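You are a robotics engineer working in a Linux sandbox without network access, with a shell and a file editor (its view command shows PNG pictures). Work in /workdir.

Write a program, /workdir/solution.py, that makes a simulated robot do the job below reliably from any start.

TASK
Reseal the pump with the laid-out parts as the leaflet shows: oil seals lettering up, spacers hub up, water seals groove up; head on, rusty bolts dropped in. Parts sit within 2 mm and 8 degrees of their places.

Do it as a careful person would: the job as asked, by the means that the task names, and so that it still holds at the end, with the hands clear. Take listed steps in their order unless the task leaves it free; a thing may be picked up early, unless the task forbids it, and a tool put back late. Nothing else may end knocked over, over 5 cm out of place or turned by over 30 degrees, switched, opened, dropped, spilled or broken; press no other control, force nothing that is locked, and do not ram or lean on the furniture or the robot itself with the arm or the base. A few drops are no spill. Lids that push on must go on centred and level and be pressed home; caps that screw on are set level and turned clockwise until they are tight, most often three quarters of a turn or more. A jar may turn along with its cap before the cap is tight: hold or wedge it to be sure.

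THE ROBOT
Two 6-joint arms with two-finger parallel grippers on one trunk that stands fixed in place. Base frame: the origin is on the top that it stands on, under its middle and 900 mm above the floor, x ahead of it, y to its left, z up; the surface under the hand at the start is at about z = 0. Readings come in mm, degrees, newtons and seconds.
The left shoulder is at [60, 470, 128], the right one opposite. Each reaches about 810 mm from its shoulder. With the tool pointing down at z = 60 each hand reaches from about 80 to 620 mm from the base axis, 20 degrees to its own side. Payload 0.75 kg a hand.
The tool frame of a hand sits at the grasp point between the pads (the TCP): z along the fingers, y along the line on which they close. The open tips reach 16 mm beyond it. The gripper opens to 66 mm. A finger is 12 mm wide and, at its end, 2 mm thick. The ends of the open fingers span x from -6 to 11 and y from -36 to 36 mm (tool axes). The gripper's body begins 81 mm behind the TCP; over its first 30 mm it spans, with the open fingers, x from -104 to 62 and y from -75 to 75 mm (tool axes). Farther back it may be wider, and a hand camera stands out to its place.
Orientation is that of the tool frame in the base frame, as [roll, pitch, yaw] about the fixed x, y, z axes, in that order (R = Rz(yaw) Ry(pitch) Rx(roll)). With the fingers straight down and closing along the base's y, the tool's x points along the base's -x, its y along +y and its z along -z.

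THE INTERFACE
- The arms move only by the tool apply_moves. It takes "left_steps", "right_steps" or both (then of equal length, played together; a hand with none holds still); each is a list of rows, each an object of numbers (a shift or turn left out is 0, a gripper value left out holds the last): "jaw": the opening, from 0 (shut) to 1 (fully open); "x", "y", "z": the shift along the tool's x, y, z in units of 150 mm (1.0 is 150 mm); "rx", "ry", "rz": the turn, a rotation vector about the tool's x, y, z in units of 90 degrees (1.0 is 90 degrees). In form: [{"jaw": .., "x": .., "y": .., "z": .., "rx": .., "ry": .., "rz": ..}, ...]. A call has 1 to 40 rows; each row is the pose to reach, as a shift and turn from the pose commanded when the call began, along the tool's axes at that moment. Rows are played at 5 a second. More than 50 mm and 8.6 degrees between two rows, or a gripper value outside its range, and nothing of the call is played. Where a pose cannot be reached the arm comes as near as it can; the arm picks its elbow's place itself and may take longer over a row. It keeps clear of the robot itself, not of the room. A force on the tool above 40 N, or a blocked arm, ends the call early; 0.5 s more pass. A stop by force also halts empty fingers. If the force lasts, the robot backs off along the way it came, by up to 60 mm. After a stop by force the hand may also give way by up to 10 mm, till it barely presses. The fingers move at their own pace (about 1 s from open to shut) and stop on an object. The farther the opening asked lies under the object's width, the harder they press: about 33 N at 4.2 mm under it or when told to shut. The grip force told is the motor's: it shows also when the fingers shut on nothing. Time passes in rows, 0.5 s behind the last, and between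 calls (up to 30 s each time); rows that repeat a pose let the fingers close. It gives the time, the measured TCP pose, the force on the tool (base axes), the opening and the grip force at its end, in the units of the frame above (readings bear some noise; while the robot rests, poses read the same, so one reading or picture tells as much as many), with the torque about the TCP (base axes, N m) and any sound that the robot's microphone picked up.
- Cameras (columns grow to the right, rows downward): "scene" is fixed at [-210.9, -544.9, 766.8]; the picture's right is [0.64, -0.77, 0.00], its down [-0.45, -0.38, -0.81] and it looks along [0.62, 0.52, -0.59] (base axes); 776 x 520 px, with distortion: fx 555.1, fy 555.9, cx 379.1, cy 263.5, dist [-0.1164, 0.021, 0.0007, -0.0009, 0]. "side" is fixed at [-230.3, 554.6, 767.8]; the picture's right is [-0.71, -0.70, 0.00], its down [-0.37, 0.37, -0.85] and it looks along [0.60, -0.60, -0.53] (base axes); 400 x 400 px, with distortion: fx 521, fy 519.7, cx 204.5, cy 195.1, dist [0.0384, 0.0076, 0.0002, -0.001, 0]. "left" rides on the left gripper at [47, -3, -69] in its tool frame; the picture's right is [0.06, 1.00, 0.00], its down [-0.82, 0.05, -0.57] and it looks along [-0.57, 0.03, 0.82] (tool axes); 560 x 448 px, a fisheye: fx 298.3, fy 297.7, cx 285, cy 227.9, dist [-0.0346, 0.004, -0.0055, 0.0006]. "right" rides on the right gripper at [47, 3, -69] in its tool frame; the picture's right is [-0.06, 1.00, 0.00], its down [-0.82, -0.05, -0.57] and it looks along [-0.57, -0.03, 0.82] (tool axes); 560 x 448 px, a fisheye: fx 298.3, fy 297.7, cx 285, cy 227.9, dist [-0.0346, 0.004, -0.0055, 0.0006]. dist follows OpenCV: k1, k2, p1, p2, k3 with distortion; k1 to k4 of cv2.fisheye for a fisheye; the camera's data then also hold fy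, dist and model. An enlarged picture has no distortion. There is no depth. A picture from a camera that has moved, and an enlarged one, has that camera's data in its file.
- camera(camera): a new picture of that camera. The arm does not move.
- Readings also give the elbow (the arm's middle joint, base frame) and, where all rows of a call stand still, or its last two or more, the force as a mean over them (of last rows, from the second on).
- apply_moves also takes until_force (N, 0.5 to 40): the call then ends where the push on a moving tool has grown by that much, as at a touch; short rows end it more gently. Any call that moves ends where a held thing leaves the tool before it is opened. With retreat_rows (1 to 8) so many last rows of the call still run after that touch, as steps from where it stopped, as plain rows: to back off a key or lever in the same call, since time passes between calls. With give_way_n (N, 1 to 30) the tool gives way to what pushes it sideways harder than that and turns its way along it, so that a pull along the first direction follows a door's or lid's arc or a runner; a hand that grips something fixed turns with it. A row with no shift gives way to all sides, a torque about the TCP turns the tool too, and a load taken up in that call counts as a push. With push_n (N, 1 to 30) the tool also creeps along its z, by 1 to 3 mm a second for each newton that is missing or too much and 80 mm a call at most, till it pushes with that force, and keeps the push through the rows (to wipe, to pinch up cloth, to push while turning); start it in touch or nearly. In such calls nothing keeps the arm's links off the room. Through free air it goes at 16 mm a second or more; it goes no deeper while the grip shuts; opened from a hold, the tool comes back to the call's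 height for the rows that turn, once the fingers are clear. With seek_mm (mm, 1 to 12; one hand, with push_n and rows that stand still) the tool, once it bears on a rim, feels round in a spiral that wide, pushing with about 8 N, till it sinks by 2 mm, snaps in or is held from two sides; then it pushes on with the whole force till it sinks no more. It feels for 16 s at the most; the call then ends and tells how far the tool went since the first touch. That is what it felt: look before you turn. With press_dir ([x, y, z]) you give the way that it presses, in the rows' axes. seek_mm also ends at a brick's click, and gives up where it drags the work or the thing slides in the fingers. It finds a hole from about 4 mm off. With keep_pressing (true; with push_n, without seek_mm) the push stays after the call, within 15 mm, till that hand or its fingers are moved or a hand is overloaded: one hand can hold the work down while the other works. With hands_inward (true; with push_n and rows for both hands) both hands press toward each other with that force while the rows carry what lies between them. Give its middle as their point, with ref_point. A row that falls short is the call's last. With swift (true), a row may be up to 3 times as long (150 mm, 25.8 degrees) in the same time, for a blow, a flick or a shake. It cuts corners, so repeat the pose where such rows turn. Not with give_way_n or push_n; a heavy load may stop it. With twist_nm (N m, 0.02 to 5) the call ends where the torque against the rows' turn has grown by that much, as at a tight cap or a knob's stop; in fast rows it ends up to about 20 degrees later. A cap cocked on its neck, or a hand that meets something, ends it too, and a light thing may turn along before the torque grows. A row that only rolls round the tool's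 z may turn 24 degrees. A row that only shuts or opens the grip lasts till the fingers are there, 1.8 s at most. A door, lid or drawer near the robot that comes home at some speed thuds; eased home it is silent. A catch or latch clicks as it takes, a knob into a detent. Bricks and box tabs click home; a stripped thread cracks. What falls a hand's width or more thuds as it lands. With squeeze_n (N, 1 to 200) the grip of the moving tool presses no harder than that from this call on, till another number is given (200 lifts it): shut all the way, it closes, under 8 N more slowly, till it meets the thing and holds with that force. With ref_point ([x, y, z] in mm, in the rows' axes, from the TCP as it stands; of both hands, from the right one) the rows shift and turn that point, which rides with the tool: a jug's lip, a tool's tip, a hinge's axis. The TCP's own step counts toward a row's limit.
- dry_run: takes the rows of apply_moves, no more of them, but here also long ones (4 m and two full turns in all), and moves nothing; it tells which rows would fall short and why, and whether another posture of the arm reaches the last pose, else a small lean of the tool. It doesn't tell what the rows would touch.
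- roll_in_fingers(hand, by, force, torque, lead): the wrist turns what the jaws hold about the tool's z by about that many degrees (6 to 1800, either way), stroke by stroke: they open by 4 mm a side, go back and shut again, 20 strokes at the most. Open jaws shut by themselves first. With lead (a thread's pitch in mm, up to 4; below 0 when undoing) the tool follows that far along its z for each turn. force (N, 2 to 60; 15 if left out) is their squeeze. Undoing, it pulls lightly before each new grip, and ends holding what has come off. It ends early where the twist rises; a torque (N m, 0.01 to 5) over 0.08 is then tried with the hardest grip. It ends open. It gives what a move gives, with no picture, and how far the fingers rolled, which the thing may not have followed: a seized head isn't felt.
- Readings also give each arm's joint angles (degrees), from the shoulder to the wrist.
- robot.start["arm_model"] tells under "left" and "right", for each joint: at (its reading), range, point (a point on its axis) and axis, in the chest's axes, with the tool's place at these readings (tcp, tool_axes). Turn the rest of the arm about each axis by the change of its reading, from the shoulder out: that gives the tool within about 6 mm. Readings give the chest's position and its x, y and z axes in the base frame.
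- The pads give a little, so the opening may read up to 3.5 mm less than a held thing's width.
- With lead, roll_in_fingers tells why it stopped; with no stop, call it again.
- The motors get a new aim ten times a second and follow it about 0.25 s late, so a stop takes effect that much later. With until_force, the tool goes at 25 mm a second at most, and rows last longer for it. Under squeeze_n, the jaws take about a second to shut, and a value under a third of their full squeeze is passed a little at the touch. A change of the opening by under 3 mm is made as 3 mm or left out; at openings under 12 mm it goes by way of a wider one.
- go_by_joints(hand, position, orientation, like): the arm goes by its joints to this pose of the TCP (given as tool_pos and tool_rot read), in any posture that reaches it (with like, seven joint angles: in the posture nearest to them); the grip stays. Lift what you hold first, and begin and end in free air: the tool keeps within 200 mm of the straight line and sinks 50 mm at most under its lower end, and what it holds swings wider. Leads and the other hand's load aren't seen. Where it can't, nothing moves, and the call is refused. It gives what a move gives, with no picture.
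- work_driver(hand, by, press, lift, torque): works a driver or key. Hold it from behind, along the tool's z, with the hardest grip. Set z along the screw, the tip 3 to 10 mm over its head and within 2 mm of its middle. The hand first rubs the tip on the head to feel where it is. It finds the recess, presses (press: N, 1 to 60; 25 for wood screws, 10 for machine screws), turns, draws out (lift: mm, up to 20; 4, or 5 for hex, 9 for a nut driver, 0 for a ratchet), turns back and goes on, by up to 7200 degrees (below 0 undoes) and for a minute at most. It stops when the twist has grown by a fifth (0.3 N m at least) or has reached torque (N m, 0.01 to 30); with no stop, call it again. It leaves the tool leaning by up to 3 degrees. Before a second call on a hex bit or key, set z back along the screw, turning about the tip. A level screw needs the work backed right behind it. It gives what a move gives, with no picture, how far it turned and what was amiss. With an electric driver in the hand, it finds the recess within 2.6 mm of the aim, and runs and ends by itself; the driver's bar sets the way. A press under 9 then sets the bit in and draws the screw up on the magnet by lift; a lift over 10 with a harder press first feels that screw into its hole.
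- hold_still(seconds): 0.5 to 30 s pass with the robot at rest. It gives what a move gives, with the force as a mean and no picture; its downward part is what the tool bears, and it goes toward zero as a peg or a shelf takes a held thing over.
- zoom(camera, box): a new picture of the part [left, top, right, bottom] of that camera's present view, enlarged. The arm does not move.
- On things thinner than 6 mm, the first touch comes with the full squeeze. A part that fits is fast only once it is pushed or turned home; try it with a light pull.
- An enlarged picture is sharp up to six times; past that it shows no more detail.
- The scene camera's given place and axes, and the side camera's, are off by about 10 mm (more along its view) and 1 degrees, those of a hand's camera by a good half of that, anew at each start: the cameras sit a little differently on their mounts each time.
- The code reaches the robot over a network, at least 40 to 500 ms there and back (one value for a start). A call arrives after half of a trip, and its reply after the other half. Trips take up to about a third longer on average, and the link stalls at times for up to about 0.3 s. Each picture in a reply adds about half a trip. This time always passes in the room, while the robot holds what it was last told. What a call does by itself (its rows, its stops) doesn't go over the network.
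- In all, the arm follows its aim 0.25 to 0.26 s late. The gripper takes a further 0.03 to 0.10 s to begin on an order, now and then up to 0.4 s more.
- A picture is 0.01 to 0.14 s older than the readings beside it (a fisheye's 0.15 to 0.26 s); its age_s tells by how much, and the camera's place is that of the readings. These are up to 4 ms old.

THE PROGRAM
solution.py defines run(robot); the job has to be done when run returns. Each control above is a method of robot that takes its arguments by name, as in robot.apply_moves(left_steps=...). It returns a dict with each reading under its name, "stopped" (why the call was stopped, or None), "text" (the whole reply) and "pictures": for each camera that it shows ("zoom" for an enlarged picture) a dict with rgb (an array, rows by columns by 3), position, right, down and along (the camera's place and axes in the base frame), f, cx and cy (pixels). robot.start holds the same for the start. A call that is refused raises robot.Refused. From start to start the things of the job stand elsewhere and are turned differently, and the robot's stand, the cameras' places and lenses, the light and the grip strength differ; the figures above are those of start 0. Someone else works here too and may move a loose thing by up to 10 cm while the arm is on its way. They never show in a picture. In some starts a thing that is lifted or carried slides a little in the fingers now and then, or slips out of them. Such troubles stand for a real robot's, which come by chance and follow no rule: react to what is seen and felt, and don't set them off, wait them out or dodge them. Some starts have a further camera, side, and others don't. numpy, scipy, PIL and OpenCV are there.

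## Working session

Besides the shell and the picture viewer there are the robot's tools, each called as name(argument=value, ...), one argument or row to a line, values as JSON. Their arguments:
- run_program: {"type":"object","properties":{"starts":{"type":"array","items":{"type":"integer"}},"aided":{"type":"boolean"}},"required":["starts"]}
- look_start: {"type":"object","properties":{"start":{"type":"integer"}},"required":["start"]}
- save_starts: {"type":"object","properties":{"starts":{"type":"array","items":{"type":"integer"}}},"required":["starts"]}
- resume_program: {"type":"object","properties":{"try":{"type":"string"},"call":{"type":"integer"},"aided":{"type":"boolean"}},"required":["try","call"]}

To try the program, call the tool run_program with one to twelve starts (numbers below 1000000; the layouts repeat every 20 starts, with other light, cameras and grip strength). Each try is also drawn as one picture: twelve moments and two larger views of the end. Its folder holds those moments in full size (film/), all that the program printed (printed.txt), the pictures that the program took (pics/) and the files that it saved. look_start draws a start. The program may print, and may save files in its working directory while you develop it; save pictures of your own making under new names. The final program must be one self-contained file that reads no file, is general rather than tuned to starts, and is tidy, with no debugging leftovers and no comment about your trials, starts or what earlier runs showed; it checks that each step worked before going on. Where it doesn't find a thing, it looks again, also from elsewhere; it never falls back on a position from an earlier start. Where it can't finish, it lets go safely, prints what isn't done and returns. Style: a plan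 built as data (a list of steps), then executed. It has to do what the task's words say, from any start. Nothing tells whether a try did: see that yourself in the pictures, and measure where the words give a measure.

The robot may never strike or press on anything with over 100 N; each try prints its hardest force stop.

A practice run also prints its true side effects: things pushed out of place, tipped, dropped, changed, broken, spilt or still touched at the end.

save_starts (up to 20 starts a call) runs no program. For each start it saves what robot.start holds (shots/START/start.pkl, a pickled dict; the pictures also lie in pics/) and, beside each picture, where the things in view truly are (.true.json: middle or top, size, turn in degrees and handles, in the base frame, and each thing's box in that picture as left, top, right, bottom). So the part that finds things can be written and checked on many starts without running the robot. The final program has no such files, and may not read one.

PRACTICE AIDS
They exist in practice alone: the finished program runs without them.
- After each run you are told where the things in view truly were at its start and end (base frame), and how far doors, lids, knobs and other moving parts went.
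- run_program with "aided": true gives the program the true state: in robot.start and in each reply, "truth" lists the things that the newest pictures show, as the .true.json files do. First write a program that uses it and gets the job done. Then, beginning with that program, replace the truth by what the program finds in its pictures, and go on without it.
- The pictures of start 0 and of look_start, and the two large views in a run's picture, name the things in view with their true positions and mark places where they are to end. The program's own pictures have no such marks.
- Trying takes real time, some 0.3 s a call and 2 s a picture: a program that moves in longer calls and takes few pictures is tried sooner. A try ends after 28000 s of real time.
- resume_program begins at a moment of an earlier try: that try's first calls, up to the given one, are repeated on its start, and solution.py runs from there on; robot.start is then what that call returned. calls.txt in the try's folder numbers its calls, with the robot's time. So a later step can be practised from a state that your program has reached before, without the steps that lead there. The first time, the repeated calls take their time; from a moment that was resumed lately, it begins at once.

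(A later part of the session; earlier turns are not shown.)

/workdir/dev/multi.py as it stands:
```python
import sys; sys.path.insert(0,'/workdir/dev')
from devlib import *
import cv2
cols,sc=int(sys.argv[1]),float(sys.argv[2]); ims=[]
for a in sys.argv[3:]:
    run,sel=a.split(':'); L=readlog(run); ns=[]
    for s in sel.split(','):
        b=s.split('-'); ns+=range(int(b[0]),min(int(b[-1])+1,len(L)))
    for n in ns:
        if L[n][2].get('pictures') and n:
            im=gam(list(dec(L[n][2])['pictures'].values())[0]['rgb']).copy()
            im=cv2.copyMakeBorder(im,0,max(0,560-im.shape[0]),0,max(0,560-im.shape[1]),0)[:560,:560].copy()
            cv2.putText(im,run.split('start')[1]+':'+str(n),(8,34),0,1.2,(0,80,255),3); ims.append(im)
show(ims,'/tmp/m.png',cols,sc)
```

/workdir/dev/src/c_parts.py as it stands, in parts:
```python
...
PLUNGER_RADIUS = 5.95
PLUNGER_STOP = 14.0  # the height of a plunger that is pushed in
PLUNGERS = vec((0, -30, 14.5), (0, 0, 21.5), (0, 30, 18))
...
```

View /tmp/m.png

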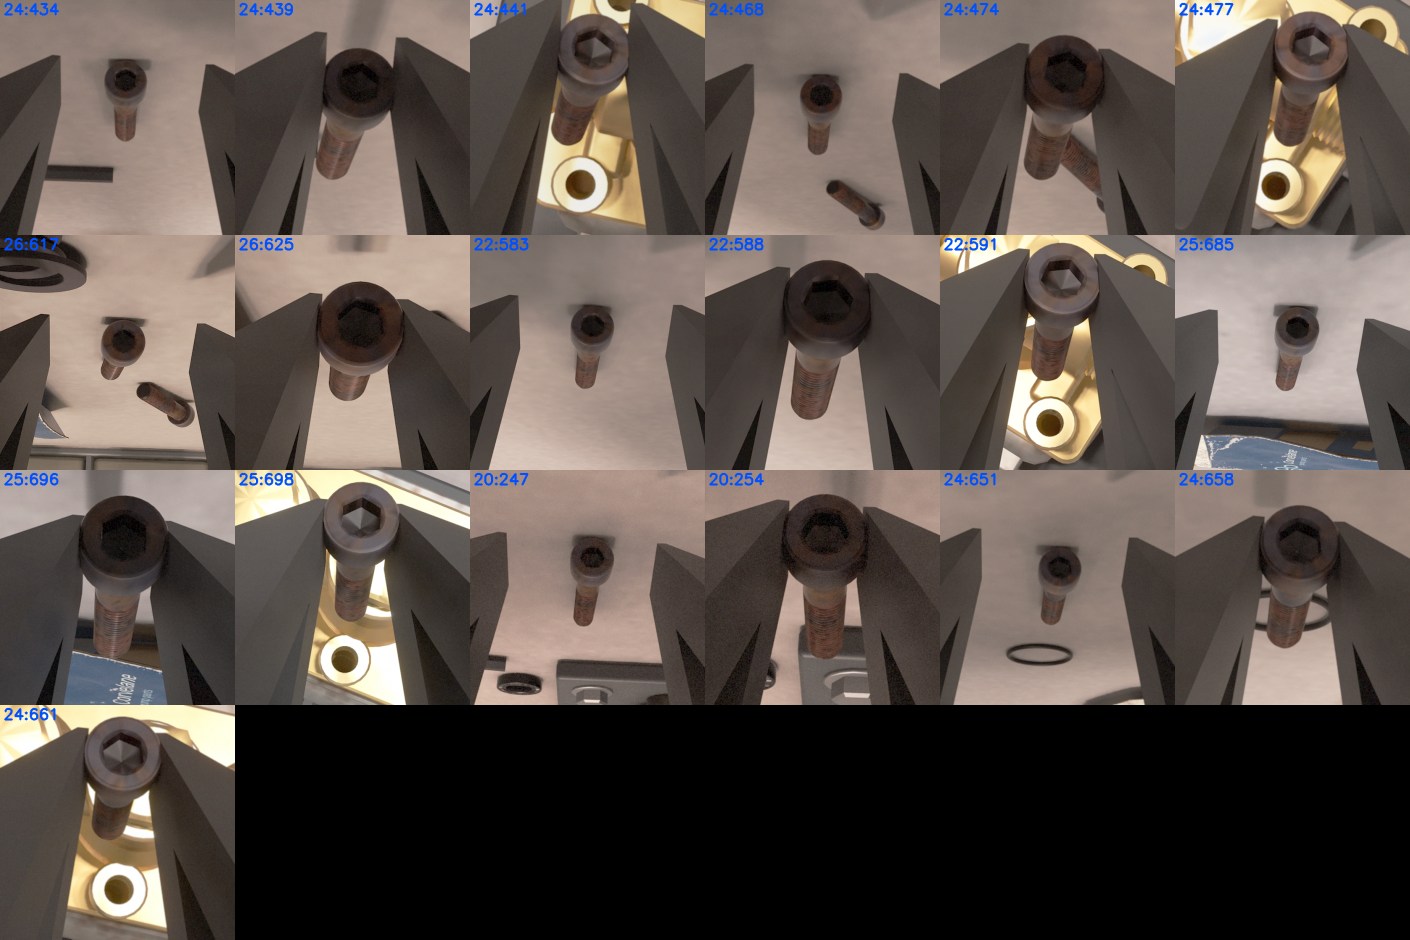

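```bash
cd /workdir/runs; for s in 21 22 23 24 25 26 27; do echo "#### $s"; sed '/STEP head/,$d' 027_start$s/out.txt | awk '/=== STEP/{if(l)print l; l=$1" "$4" "$5" "$6":"} /hooked/{l=l" h"} /RESULT/{l=l" R"} / laid/{l=l" lay"} /rubbed/{l=l" rub"} /LOST/{l=l" LOST("$3" "$4" "$5" "$6" "$7" "$8" "$9")"} /put down/{l=l" pd"} /\] down/{l=l" pk"} /FAILED/{l=l" FAILED"} /STOPPED/{l=l" STOP"} END{print l}' | cut -c1-260; done
```

```text
#### 21
[0] oil seal 0: pk pd pk h R h R
[113] oil seal 1: pk pd pk h R
[149] oil seal 2: pk pd pk h R h R R h R h R h R
[256] scuffed spacer 0: pk pd pk h R h R h R h R h R
[368] clean spacer 1: pk h R h R h R h R h R h R h R h R FAILED
[531] clean spacer 2: LOST(the clean spacer is not where it) FAILED
[577] water seal 0: pk lay R rub R
[620] water seal 1: pk lay R rub R rub R
[664] water seal 2: pk pd pk lay R rub R R R LOST(the water seal is not on its) LOST(no water seal was found  ) LOST(no water seal was found  ) LOST(no water seal was found  ) FAILED
#### 22
[0] oil seal 0: pk pd pk h R h R h R h R h R
[179] oil seal 1: LOST(the oil seal is not where it) pk h R
[242] oil seal 2: pk pd pk h R
[275] scuffed spacer 0: pk pd pk h R
[306] clean spacer 1: pk h R
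[327] clean spacer 2: pk pd pk h R
[359] water seal 0: pk lay R rub R
[391] water seal 1: pk lay R rub R
[425] water seal 2: pk pd pk lay R rub R
#### 23
[0] oil seal 0: pk h R
[81] oil seal 1: pk h R
[103] oil seal 2: pk pd pk h R
[136] scuffed spacer 0: pk pd pk h R
[168] clean spacer 1: pk pd pk h R
[202] clean spacer 2: pk pd pk h R
[234] water seal 0: pk lay R rub R
[260] water seal 1: pk pd pk lay R rub R rub R R R lay R
[339] water seal 2: pk pd pk lay R rub R
#### 24
[0] oil seal 0: pk h R
[85] oil seal 1: pk pd pk h R
[123] oil seal 2: LOST(no oil seal was found  ) pk pd pk h R
[203] scuffed spacer 0: pk h R
[222] clean spacer 1: pk h R
[242] clean spacer 2: pk pd pk h R
[274] water seal 0: pk lay R
[297] water seal 1: pk pd pk STOP lay R rub R
[346] water seal 2: pk STOP pd pk STOP lay R
#### 25
[0] oil seal 0: pk h R h R
[105] oil seal 1: pk h R
[123] oil seal 2: pk pd pk h R
[158] scuffed spacer 0: pk pd pk h R
[199] clean spacer 1: pk h R
[224] clean spacer 2: pk STOP pk h R
[259] water seal 0: pk lay R
[281] water seal 1: pk pd pk lay R
[318] water seal 2: pk STOP pd pk STOP lay R
#### 26
[0] oil seal 0: pk h R h R
[105] oil seal 1: pk h R
[124] oil seal 2: pk pd pk h R
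[163] scuffed spacer 0: LOST(the scuffed spacer is not where it) pk h R
[227] clean spacer 1: pk h R
[248] clean spacer 2: pk pd pk h R
[281] water seal 0: pk lay R rub R
[319] water seal 1: pk lay R rub R
[350] water seal 2: pk pd pk lay R rub R
#### 27
[0] oil seal 0: pk h R
[84] oil seal 1: pk pd pk h R h R
[134] oil seal 2: pk pd pk h R
[168] scuffed spacer 0: pk STOP h pd LOST(the scuffed spacer is not where it) LOST(no scuffed spacer was found  ) LOST(no scuffed spacer was found  ) LOST(no scuffed spacer was found  ) FAILED
[322] clean spacer 1: pk h R
[341] clean spacer 2: pk pd pk h R
[379] water seal 0: pk pd pk lay R rub R
[428] water seal 1: pk STOP pd pk STOP lay R rub R
[474] water seal 2: pk pd pk pk lay R rub R rub R R R LOST(the water seal is not on its) LOST(no water seal was found  ) LOST(no water seal was found  ) LOST(no water seal was found  ) FAILED
```

```bash
cd /workdir/runs; sed -n '/STEP clean spacer 1/,/STEP water seal 0/p' 027_start21/out.txt | grep -v "hold\|inspect" | sed 's/  */ /g' | cut -c1-130 | head -40; echo; sed -n '1,/STEP oil seal 1/p' 027_start22/out.txt | grep "hooked\|seat\|RESULT\|plunger\|pump" | sed 's/  */ /g' | cut -c1-130; cd ..; python dev/multi.py 6 0.42 027_start21:378-425 027_start22:68-110
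```

```text
[368] === STEP clean spacer 1 t 677 real 1262 cpu 47
[370] relocate clean spacer [456.44 34.01 2.79] [ 1.44 -0.99 2.79] 0.22 0.90
[372] down [ 1.49 0.13 -1.73] left -50 -10 0
[377] plunger 1 [-0.22 0.54 16.44] 0.94
[382] hooked [-0.04 -0.74 -8.83] [ 0.13 -1.03 -9.12] 0.20 [1.20 -0.60 4.40]
[383] seat [ 0.12 -1.11 1.68] [1.10 0.00 9.90]
[387] RESULT clean spacer 1 [-0.31 -0.94 1.53] tilt 0.37 -117 0.88
[395] plunger 1 [-0.45 -0.05 16.73] 0.98
[402] hooked [-0.06 -0.47 -9.01] [ 0.24 -0.36 -8.76] 0.66 [-0.10 0.00 4.60]
[403] seat [ 0.51 -0.67 1.55] [2.60 -1.90 9.50]
[407] RESULT clean spacer 1 [-0.54 -0.35 1.56] tilt 0.34 -143 0.87
[418] plunger 1 [-0.36 -0.16 15.77] 0.98
[422] hooked [ 0.11 -0.46 -8.33] [ 0.43 -0.17 -9.17] 1.41 [0.50 1.30 4.40]
[423] seat [ 0.47 -0.38 1.26] [0.90 -1.40 9.80]
[427] RESULT clean spacer 1 [ 0.34 -0.31 1.44] tilt 0.39 -135 0.89
[436] plunger 1 [-0.38 0.15 16.44] 0.97
[439] hooked [ 0.23 -0.65 -8.19] [ 0.34 -0.79 -8.76] 0.25 [-0.60 0.40 5.10]
[440] seat [ 0.42 -0.81 1.45] [1.00 -0.80 8.80]
[444] RESULT clean spacer 1 [-0.14 -0.86 1.71] tilt 0.40 -134 0.89
[457] plunger 1 [-0.59 -0.11 16.5 ] 0.98
[462] hooked [-0.1 -0.43 -9.08] [-0.29 -0.62 -9.46] 0.46 [-1.20 1.00 3.70]
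[463] seat [ 0.19 -0.85 1.6 ] [5.50 -3.70 11.60]
[467] RESULT clean spacer 1 [ 0.01 -0.55 1.58] tilt 0.36 -138 0.89
[480] plunger 1 [-0.67 -0.11 16.74] 0.97
[483] hooked [ 0.69 -0.44 -8.52] [ 0.47 -0.31 -8.92] 0.41 [-0.40 0.10 6.20]
[484] seat [ 0.47 -0.72 1.4 ] [2.10 -1.70 11.00]
[488] RESULT clean spacer 1 [-0.04 -0.39 1.67] tilt 0.38 -159 0.89
[495] plunger 1 [-0.41 0.01 17.01] 0.97
[499] hooked [ 0.31 -0.49 -9.42] [ 0.29 -0.31 -9.74] 0.45 [1.70 -2.20 5.00]
[500] seat [ 0.28 -0.88 1.44] [2.30 -0.40 10.30]
[504] RESULT clean spacer 1 [ 0.08 -0.6 1.61] tilt 0.32 -127 0.89
[512] plunger 1 [-0.35 -0.21 16.61] 0.94
[517] hooked [-0.23 -0.28 -8.67] [-0.22 -0.57 -8.95] 0.21 [1.00 -0.90 4.90]
[518] seat [-0.16 -0.87 1.55] [3.40 -2.80 11.30]
[522] RESULT clean spacer 1 [-0.53 0.11 1.76] tilt 0.48 -159 0.87
[529] FAILED Failed('the clean spacer does not go onto its plunger')
[531] === STEP clean spacer 2 t 936 real 1765 cpu 65
[533] relocate clean spacer [393.72 202.51 91.35] [-0.4 -1.41 1.69] 1.01 0.37
[533] LOST the clean spacer is not where it lay
[575] spacers [[0.43 [634. 85. 1.23]]]

[46] pump [391.03 208.66 84.22] 0.02 0.96 [1.00 1.00 1.00 0.67 1.00 1.00]
[48] pump [391.05 208.82 84.75] 0.05 0.96 [1.00 0.98 1.00 0.73 1.00 0.98]
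[91] plunger 0 [ 0.19 -30.44 15.67] 0.93
[94] hooked [-0.08 -0.06 -8.17] [ 0.11 0.12 -8.6 ] 4.07 [4.20 -4.70 7.00]
[95] seat [0.06 0.23 2.58] [1.30 -0.90 8.00]
[99] RESULT oil seal 0 [-0.04 -0.29 1.55] tilt 4.24 -89 0.97
[108] plunger 0 [ 0.03 -30.37 22.97] 0.93
[111] hooked [ 0.23 -0.17 -8.84] [ 0.27 0.09 -9.32] 4.44 [2.60 -3.40 5.30]
[112] seat [0.23 0.15 2.57] [-1.10 1.10 6.20]
[116] RESULT oil seal 0 [-0.48 -0.65 2.48] tilt 4.78 -88 0.97
[129] plunger 0 [ 0. -30.28 22.9 ] 0.91
[136] hooked [-0.06 -0.28 -8.23] [ 0.07 0.06 -8.59] 4.36 [0.30 -0.30 4.30]
[137] seat [0.52 0.07 4.24] [1.60 -1.20 8.10]
[141] RESULT oil seal 0 [ 0.08 -0.5 2.31] tilt 4.10 -89 0.97
[152] plunger 0 [ 0.16 -30.21 22.95] 0.95
[156] hooked [ 0.1 -0.25 -8.96] [-0.21 -0.16 -9.11] 4.57 [4.40 -4.20 4.40]
[157] seat [ 0.26 -0.03 3.77] [0.80 -1.10 8.00]
[161] RESULT oil seal 0 [-0.1 -0.62 2.63] tilt 4.70 -91 0.97
[170] plunger 0 [ 0.23 -30.53 23.25] 0.96
[174] hooked [-0.1 0.09 -9.22] [ 0.13 -0.08 -9.61] 4.58 [1.60 -0.50 5.70]
[175] seat [0.12 0.25 1.35] [0.40 -0.10 7.80]
[179] RESULT oil seal 0 [-0.4 0.61 -0.4 ] tilt 3.96 97 0.69
```

View /tmp/m.png

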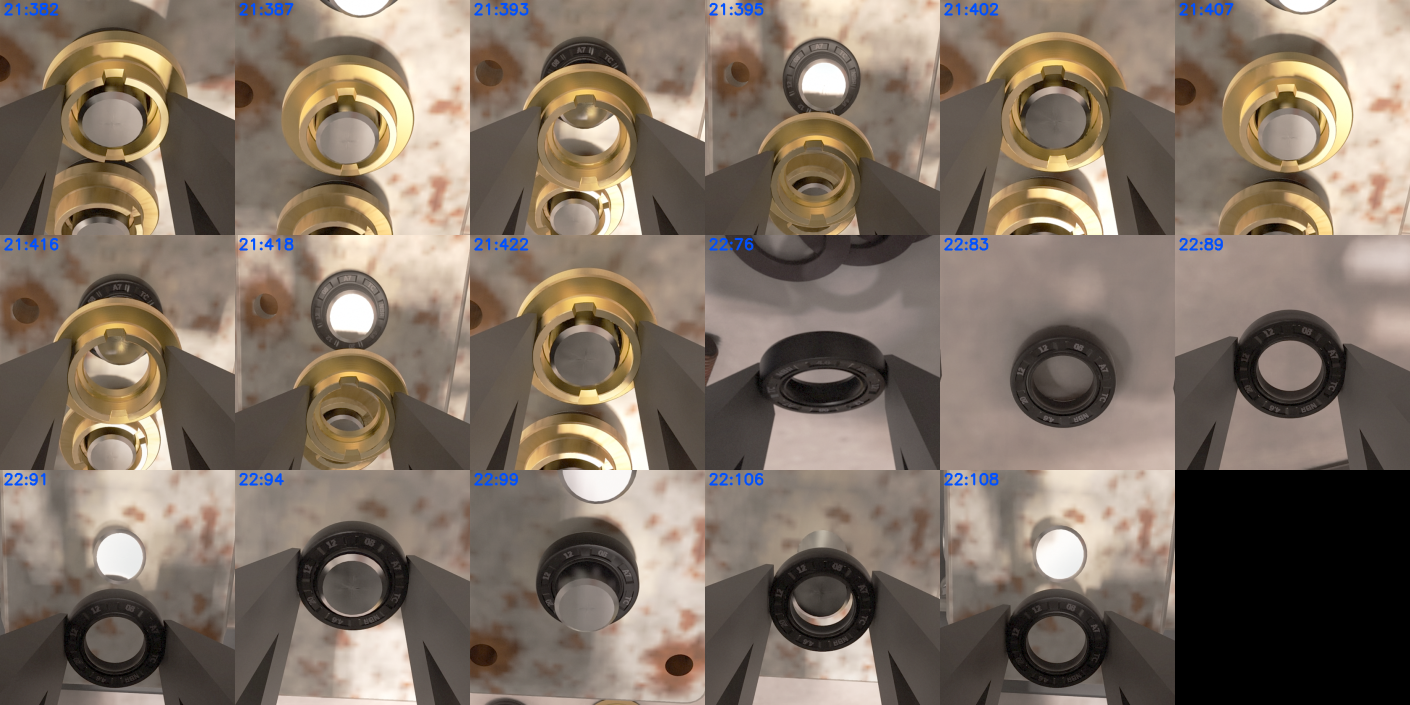

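```bash
cd /workdir/runs; for s in 22 23 24 25 26 21 27; do echo "#### $s"; sed '/STEP head/,$d' 027_start$s/out.txt | grep "RESULT.*spacer" | awk '{a[$5]=$0} END{for(k in a)print a[k]}' | sed 's/  */ /g; s/.*spacer//' | tr '\n' '|' | cut -c1-200; echo;  sed -n '/STEP water seal 0/,/STEP head/p' 027_start$s/out.txt | grep "laid\|RESULT\|rub\|pushed\|plunger" | sed 's/  */ /g; s/RESULT water seal/R/; s/\[[0-9]*\] //; s/pushed in/\nP/; s/\] \[[^]]*\]$/]/' | tr '\n' ';' | sed 's/;;/\n/g; s/\([0-9]\.[0-9]\)[0-9]/\1/g' | cut -c1-420; echo; done
```

```text
#### 22
 0 [-0.13 0.13 -0.07] tilt 0.33 -162 0.85| 1 [ 0.05 -0.93 0.14] tilt 0.29 -132 0.87| 2 [-0.31 -0.74 -0.27] tilt 0.35 -135 0.84|

;P 0 [1.5 0.1 0. ];plunger 0 [ -0.1 -30.3 14.0] 1.0;laid [ 0.9 -0.7 0.9] 18.4;R 0 [ 0.5 -1.1 0.2] tilt 7.8 -76 0.8;rub [ 1.1 -0.7 4.8] 14.4;rubbed [2.2 1.2 4.1];R 0 [ 0.2 0.2 -0.5] tilt 0.5 -155 0.8
P 1 [ 0.2 2.0 -0.0];plunger 1 [-0. -0.2 14. ] 0.9;laid [-0.4 0.2 0.6 ] 18.4;R 1 [-0.3 -0.2 1.0] tilt 5.6 -131 0.9;rub [-0.5 -0.0 4.1] 15.4;rubbed [ 0.5 -1.0 4.4];R 1 [ 0.1 -0.1 -0.6] tilt 0.3 -167 0.8
P 2 [-1.6 1.3 0.1 ];plunger 2 [-0.1 29.6 13.9] 0.9;laid [ 0.9 -0.8 0.1] 18.6;R 2 [ 0.6 -1.2 0.7] tilt 7.9 -64 0.8;rub [ 1.1 -1.4 5.1] 14.6;rubbed [1.4 0.3 4.3];R 2 [ 0.2 -0.1 -0.7] tilt 0.6 174 0.8;

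#### 23
 0 [-0.03 -0.62 -0.96] tilt 0.39 38 0.86| 1 [ 0.13 -0.79 -1.05] tilt 0.72 -15 0.81| 2 [-0.12 -0.48 -1.27] tilt 0.43 -8 0.90|

;P 0 [-1.4 -0.1 -0.6];plunger 0 [ -0.2 -30.2 14.0] 1.0;laid [-0.1 -0.1 -0.3] 18.6;R 0 [-0.1 -0.7 -0.2] tilt 7.1 -100 0.9;rub [-0.8 -0.6 4.2] 14.5;rubbed [ 0.4 -0.7 3.7];R 0 [ 0.0 0.0 -1.2] tilt 0.4 6 0.8
P 1 [-1.5 0.9 -0.6 ];plunger 1 [-0.0 -0.3 13.9] 0.9;laid [ 1.2 0.0 -0.9] 18.9;R 1 [ 1.2 0.3 -0.1 ] tilt 8.2 13 0.7;rub [0.6 0. 4.7] 15.0;rubbed [ 0.4 -0.0 4.0];R 1 [ 2.5 0.4 -0.4] tilt 11.1 17 0.8;rub [ 2.5 -0.0 4.8] 15.0;rubbed [-0.4 0.1 3.9 ];R 1 [ 3.1 0.9 -2.0] tilt 34.4 -1 0.4;R 1 [ 3.5 0.9 -2.0] tilt 36.1 3 0.3;R 1 [ 4.3 0.8 -2.0] tilt 30.1 4 0.5;plunger 1 [-0.0 -0.1 13.9] 1.0;laid [0.6 0.0 3.1] 18.9;R 1 [-0.2 -
P 2 [-1.7 1.0 -0.7];plunger 2 [-0.3 29.9 13.9] 0.9;laid [ 0.1 0.0 -1.3] 19.8;R 2 [ 0.1 0.1 -0.7] tilt 5.1 64 0.8;rub [-0.3 0.1 3.5] 15.0;rubbed [-0.6 -0.6 3.4];R 2 [-0.0 -0.0 -1.1] tilt 0.3 -4 0.8;

#### 24
 0 [-0.43 -0.25 -0.02] tilt 0.78 14 0.79| 1 [-0.05 -0.57 0.2 ] tilt 0.39 -3 0.81| 2 [-0.73 0.25 -0.44] tilt 0.66 -33 0.78|

;P 0 [-1.0 0.7 0.1];plunger 0 [ -0.0 -30.3 14.0] 1.0;laid [ 0.2 -0.4 0.0] 18.4;R 0 [ 0.2 -0.4 -1.1] tilt 0.2 16 0.8
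P 1 [-1.1 0.5 0.0];plunger 1 [ 0.2 -0.8 14. ] 0.9;laid [ 1.2 -0.5 0.1] 19.6;R 1 [ 0.5 -0.2 0.3] tilt 7.0 -36 0.8;rub [ 0.9 -0.2 4.2] 15.6;rubbed [-0.5 -0.7 4.1];R 1 [-0.2 0.0 -1.0] tilt 0.1 17 0.8
P 2 [-1.3 -0.7 -0.0];plunger 2 [-0.1 29.6 13.9] 0.9;laid [0.3 0.3 0.7] 18.8;R 2 [ 0.3 -0.3 -0.8] tilt 0.2 9 0.8;

#### 25
 0 [ 0.3 -1.03 -0.47] tilt 0.13 87 0.82| 1 [ 0.05 -0.48 -0.94] tilt 0.44 8 0.87| 2 [ 0.45 -0.37 -0.8 ] tilt 0.10 69 0.87|

;P 0 [ 0.3 -0.1 0.5];plunger 0 [ -0.4 -30.6 13.9] 0.9;laid [0.0 0.1 0.5] 18.5;R 0 [ 0.2 0.3 -1.1] tilt 0.3 103 0.8
P 1 [-1.4 1.0 0.1];plunger 1 [-0.3 -0.5 14. ] 0.9;laid [ 0.9 0.2 -0.7] 18.5;R 1 [ 0.3 -0.0 -1.5] tilt 0.6 109 0.8
P 2 [-1.5 1.3 0.3];plunger 2 [-0.2 29.5 14.0] 0.9;laid [ 0.9 -0.6 0.0] 19.0;R 2 [ 0.3 0.1 -0.8 ] tilt 0.0 -30 0.8;

#### 26
 0 [-0.48 -0.88 -0.99] tilt 0.12 -149 0.83| 1 [-0.52 -0.8 -1.04] tilt 0.20 -91 0.89| 2 [-0.32 -0.67 -0.78] tilt 0.35 -156 0.85|

;P 0 [-0.4 -0.3 0.2];plunger 0 [ -0.2 -30.6 14.0] 1.0;laid [ 1.4 -0.5 -0.7] 18.7;R 0 [ 1.2 -0.6 -0.1 ] tilt 8.5 -12 0.8;rub [ 2.0 -0.7 5.5] 14.8;rubbed [0.4 0.7 4.3];R 0 [ 0.1 -0.2 -1.0] tilt 0.4 -175 0.8
P 1 [-1.4 0.7 0. ];plunger 1 [-0.3 -0.5 14. ] 0.9;laid [-0.5 0.4 -0.1] 18.7;R 1 [-0.3 0.4 -0.1] tilt 7.2 137 0.8;rub [ 0.4 -0.8 5.5] 14.8;rubbed [ 0.1 -0.9 4.7];R 1 [ 0.1 -0.1 -1.1] tilt 0.3 -169 0.8
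P 2 [-2.0 1.0 0.2];plunger 2 [-0.4 29.4 13.9] 0.9;laid [ 1.1 -0.6 -0.6] 18.4;R 2 [ 0.8 -0.6 -0.2] tilt 7.5 -36 0.8;rub [ 0.8 -0.2 5.3] 15.5;rubbed [0.7 1.5 4.7];R 2 [ 0.2 -0.2 -1.2] tilt 0.6 -178 0.8;

#### 21
 0 [-1.2 -0.47 0.88] tilt 0.33 -103 0.84| 1 [-0.53 0.11 1.76] tilt 0.48 -159 0.87|

;P 0 [ 0.0 -0.4 1.7]
P 0 [ 0.0 -0.4 1.6]
P 0 [ 0.1 -0.3 1.7];plunger 0 [ -0.2 -30.7 14.0] 0.7;laid [0.1 0.1 1.4] 19.8;R 0 [-0.7 0.6 1.0] tilt 0.2 166 0.8;rub [0.2 0.6 5.3 ] 14.9;rubbed [ 1.4 -0.7 6.1];R 0 [-0.4 -0.1 0.5] tilt 1.0 121 0.8
P 1 [-0.3 0.5 1.7]
P 1 [-0.3 0.6 1.8]
P 1 [-0.3 0.6 1.9 ];plunger 1 [-0.5 -0.5 14. ] 0.8;laid [0.7 0.1 0.3] 20.5;R 1 [0.1 0.2 2.2] tilt 4.9 -6 0.8;rub [ 0.2 -0.2 6.1] 14.9;rubbed [ 0.0 -0.3 6.2];R 1 [-0.2 0.4 1.1] tilt 0.2 -122 0.8;rub [1. 0.5 6.0] 14.6;rubbed [1.5 0.1 6.0];R 1 [-0.3 0.0 0.8] tilt 0.4 178 0.8
P 2 [-0.4 0.0 1.8]
P 2 [-0.4 0.1 1.7]
P 2 [-0.4 0.2 1.7];plunger 2 [-0.7 28.8 13.9] 0.7;laid [ 0.1 0.4 -1.0] 19.2;R 2 [-0.0 0.5 0.7 ] tilt 15.8 -81 0.8;rub [0.2 1.0 5.9 ] 15.5;rubbed [-0.1 -0.8 2.0];R 2 [ 0.3 3.1 -2.7] tilt 16.4 143 0.4;R 2 [-2.0 2.2 -3.1] tilt 14.8 100 0.4;R 2 [ 0.1 0.9 -0.8] tilt 2.2 132 0.3;LOST the water seal is not on its plunger;

#### 27
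 1 [-0.53 0.27 -0.66] tilt 0.17 -58 0.85| 2 [ 1.09 -1.57 -0.35] tilt 0.76 -56 0.86|

;P 0 [-1.2 1.2 -1.0];plunger 0 [ 0.1 -30.5 13.9] 1.0;laid [ 0.6 -0.3 0.5] 18.4;R 0 [ 0.3 -0.4 -0.5] tilt 5.5 -22 0.8;rub [ 0.3 -0.8 4.5] 15.4;rubbed [-0.5 0.3 3.3];R 0 [-0.1 0.0 -1.1] tilt 0.0 -81 0.8
P 1 [-0.0 -1.0 -1.0];plunger 1 [ 0.0 -0.4 13.9] 0.9;laid [ 1.0 -0.3 -1.2] 19.8;R 1 [ 0.8 -0.3 -0.0] tilt 7.3 -23 0.8;rub [-0.5 0.2 3.3] 15.0;rubbed [0.9 0.0 3.3];R 1 [ 0.1 0.0 -1.0] tilt 0.3 -178 0.8
P 2 [-1.6 1.2 -1.1];plunger 2 [-0.2 29.8 13.9] 0.9;laid [ 1.9 -0.0 0.6] 18.4;R 2 [ 1.7 -0.4 -0.2] tilt 9.0 -6 0.8;rub [1.9 0.5 4.6] 15.4;rubbed [0.3 0.5 3.6];R 2 [ 2.6 -0.0 -0.3 ] tilt 12.6 14 0.8;rub [ 2.9 -0.9 3.2] 15.6;rubbed [0.1 0.0 3.6];R 2 [-1.8 2.0 -0.1] tilt 5.4 -85 0.3;R 2 [-0.9 0.1 -2.3] tilt 5.4 -56 0.2;R 2 [-0.3 0.7 -1.8] tilt 3.3 -157 0.2;LOST the water seal is not on its plunger;
```

```bash
cd /workdir/runs; sed -n '/STEP scuffed/,/STEP clean spacer 1/p' 027_start27/out.txt | sed 's/  */ /g' | cut -c1-400; grep -h -B2 -A2 STOPPED 027_start25/out.txt | sed 's/  */ /g' | cut -c1-150;  grep -A3 "STEP oil seal 2" 027_start24/out.txt | cut -c1-100; grep "inspect\|stock" 027_start24/out.txt | head -20 | sed 's/  */ /g' | cut -c1-130; cd ..; python dev/multi.py 6 0.42 027_start27:169-196 027_start25:226-240
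```

```text
[168] === STEP scuffed spacer 0 t 348 real 631 cpu 29
[170] relocate scuffed spacer [360.63 62.58 -0.36] [ 0.63 -0.42 -0.36] 0.57 0.83
[172] down [-0.43 0.11 -2.5 ] left -140 0 0
[175] hold scuffed spacer [ 3.47 0.49 17.24] [ 0.06 -0.01 -0.27] 0.28 0.83 jaw 24.80
[177] hold scuffed spacer [ 3.48 0.42 17.15] [ 0.01 -0.07 -0.1 ] 0.15 0.75 jaw 24.80
[177] plunger 0 [ -0.04 -30.56 13.42] 0.91
[180] STOPPED stopped in row 5 (left hand): the held thing left the tool; the commanded pose is now the measured one
[185] hold scuffed spacer [ 3.69 0.4 19.9 ] [ 0.21 -0.02 2.75] 9.06 0.35 jaw 0.00
[185] hooked [-0.16 0.36 -1.73] [-0.02 0.41 -1.87] 0.44 [-1.70 1.60 19.50]
[188] hold scuffed spacer [ 3.73 0.5 16.87] [ 0.25 0.08 -0.27] 4.84 0.09 jaw 0.00
[190] put down [379.35 61.69 -0.91] [ 2.63 -1.67 1.24]
[194] relocate scuffed spacer [373.91 61.34 -0.97] [-5.44 -0.35 -0.06] 0.01 0.01
[194] LOST the scuffed spacer is not where it lay
[236] spacers []
[236] stock [[oil seal [383.65 180.37 86.41]] [oil seal [383.09 211.79 84.98]] [oil seal [383.21 240.9 84.25]] [head [536.5 50.5 24. ]] [water seal [465.19 9.7 2.13]] [water seal [532.84 -89.11 2.29]] [water seal [297.48 -71.46 3.39]] [clean spacer [ 243. -210. 3.]] [clean spacer [396. -2. 3.]] [bolt [468. -50. 4.1]] [bolt [299. 37. 4.1]] [bolt [289. -20. 4.1]] [bolt [222. -50. 4.1]] [bolt [237. 1
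[236] LOST no scuffed spacer was found
[278] spacers []
[278] stock [[oil seal [383.65 180.37 86.41]] [oil seal [383.09 211.79 84.98]] [oil seal [383.21 240.9 84.25]] [head [536.5 50.5 24. ]] [water seal [532.84 -89.11 2.29]] [water seal [465.19 9.7 2.13]] [water seal [297.48 -71.46 3.39]] [clean spacer [ 243. -210. 3.]] [clean spacer [396. -2. 3.]] [bolt [468. -50. 4.1]] [bolt [299. 37. 4.1]] [bolt [289. -20. 4.1]] [bolt [222. -50. 4.1]] [bolt [237. 1
[278] LOST no scuffed spacer was found
[320] spacers []
[320] stock [[oil seal [383.65 180.37 86.41]] [oil seal [383.09 211.79 84.98]] [oil seal [383.21 240.9 84.25]] [head [536.5 50.5 24. ]] [water seal [532.84 -89.11 2.29]] [water seal [465.19 9.7 2.13]] [water seal [297.48 -71.46 3.39]] [clean spacer [ 243. -210. 3.]] [clean spacer [396. -2. 3.]] [bolt [468. -50. 4.1]] [bolt [299. 37. 4.1]] [bolt [289. -20. 4.1]] [bolt [222. -50. 4.1]] [bolt [237. 1
[320] LOST no scuffed spacer was found
[320] FAILED Lost('no scuffed spacer was found')
[322] === STEP clean spacer 1 t 676 real 1171 cpu 56
[226] relocate clean spacer [427.41 20.62 0.81] [0.41 0.62 0.81] 0.22 0.87
[229] down [-0.65 0.16 -1.48] left -50 -10 0
[231] STOPPED stopped in row 3 (left hand): the held thing left the tool; the commanded pose is now the measured one
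[233] hold clean spacer [ 3.72 0.24 23.78] [-0.45 -0.26 4.3 ] 2.54 0.35 jaw 0.00
[238] relocate clean spacer [429.23 25.73 0.36] [ 1.82 5.11 -0.45] 0.24 0.89
--
[324] relocate water seal [ 418.82 -231.24 1.01] [ 0.37 -0.63 0.31] 0.03 0.99
[328] down [ 0.11 -0.29 -0.19] right -50 0 0
[330] STOPPED stopped in row 4 (right hand): the held thing left the tool; the commanded pose is now the measured one
[332] hold water seal [ 3.27 0.43 15.74] [ 0.27 -0.07 -0.14] 0.41 0.78 jaw 19.70
[334] put down [188.13 -50.94 0.36] [1.87 2.94 1.09]
[339] relocate water seal [186.82 -51.78 1.82] [-1.31 -0.84 1.47] 0.21 0.96
[341] down [ 0.99 -0.63 0.6 ] left -160 0 0
[342] STOPPED stopped in row 2 (left hand): the held thing left the tool; the commanded pose is now the measured one
[345] hold water seal [ 2.3 0.31 16.86] [ 0.4 -0.19 -0.22] 2.59 0.82 jaw 18.80
[347] hold water seal [ 2.42 0.23 16.56] [ 0.12 -0.08 -0.3 ] 1.24 0.79 jaw 18.80
[123] === STEP oil seal 2 t 259 real 492 cpu 25
[123] LOST no oil seal was found
[165] spacers []
[168] inspect oil seal [543.   -94.    -2.02] [543.87 -93.03  -3.39] 0.25 1.00
[50] inspect oil seal [497. 140. 0.] [498.61 138.83 -3.64] 0.24 0.98
[52] inspect water seal [340. 131. 0.] [340.48 130.63 -2.09] 0.21 0.95
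[55] inspect None [520. -23. 0.] [519.85 -16.13 0.39] 0.01 0.06
[57] inspect None [328. -31. 0.] [329.18 -33.25 1.67] 5.59 0.67
[59] inspect water seal [263. -80. 0.] [263.18 -80.21 -0.65] 0.25 0.96
[61] inspect oil seal [ 302. -131. 0.] [ 301.83 -130.49 -2.02] 0.27 1.00
[63] inspect water seal [ 231. -158. 0.] [ 230.76 -157.18 -1.06] 0.15 0.96
[63] stock [[head [486.5 40.5 24. ]] [water seal [ 230.77 -157.17 1.94]] [water seal [263.19 -80.2 2.35]] [water seal [340.47 130.
[168] inspect oil seal [543. -94. -2.02] [543.87 -93.03 -3.39] 0.25 1.00
[168] stock [[oil seal [387.32 260.58 82.37]] [oil seal [387.45 230.21 82.18]] [head [486.5 40.5 24. ]] [water seal [ 230.77 -157.
[524] stock [[oil seal [387.32 260.58 82.37]] [oil seal [387.45 230.21 82.18]] [head [387.42 260.01 103.47]] [water seal [387.64 2
```

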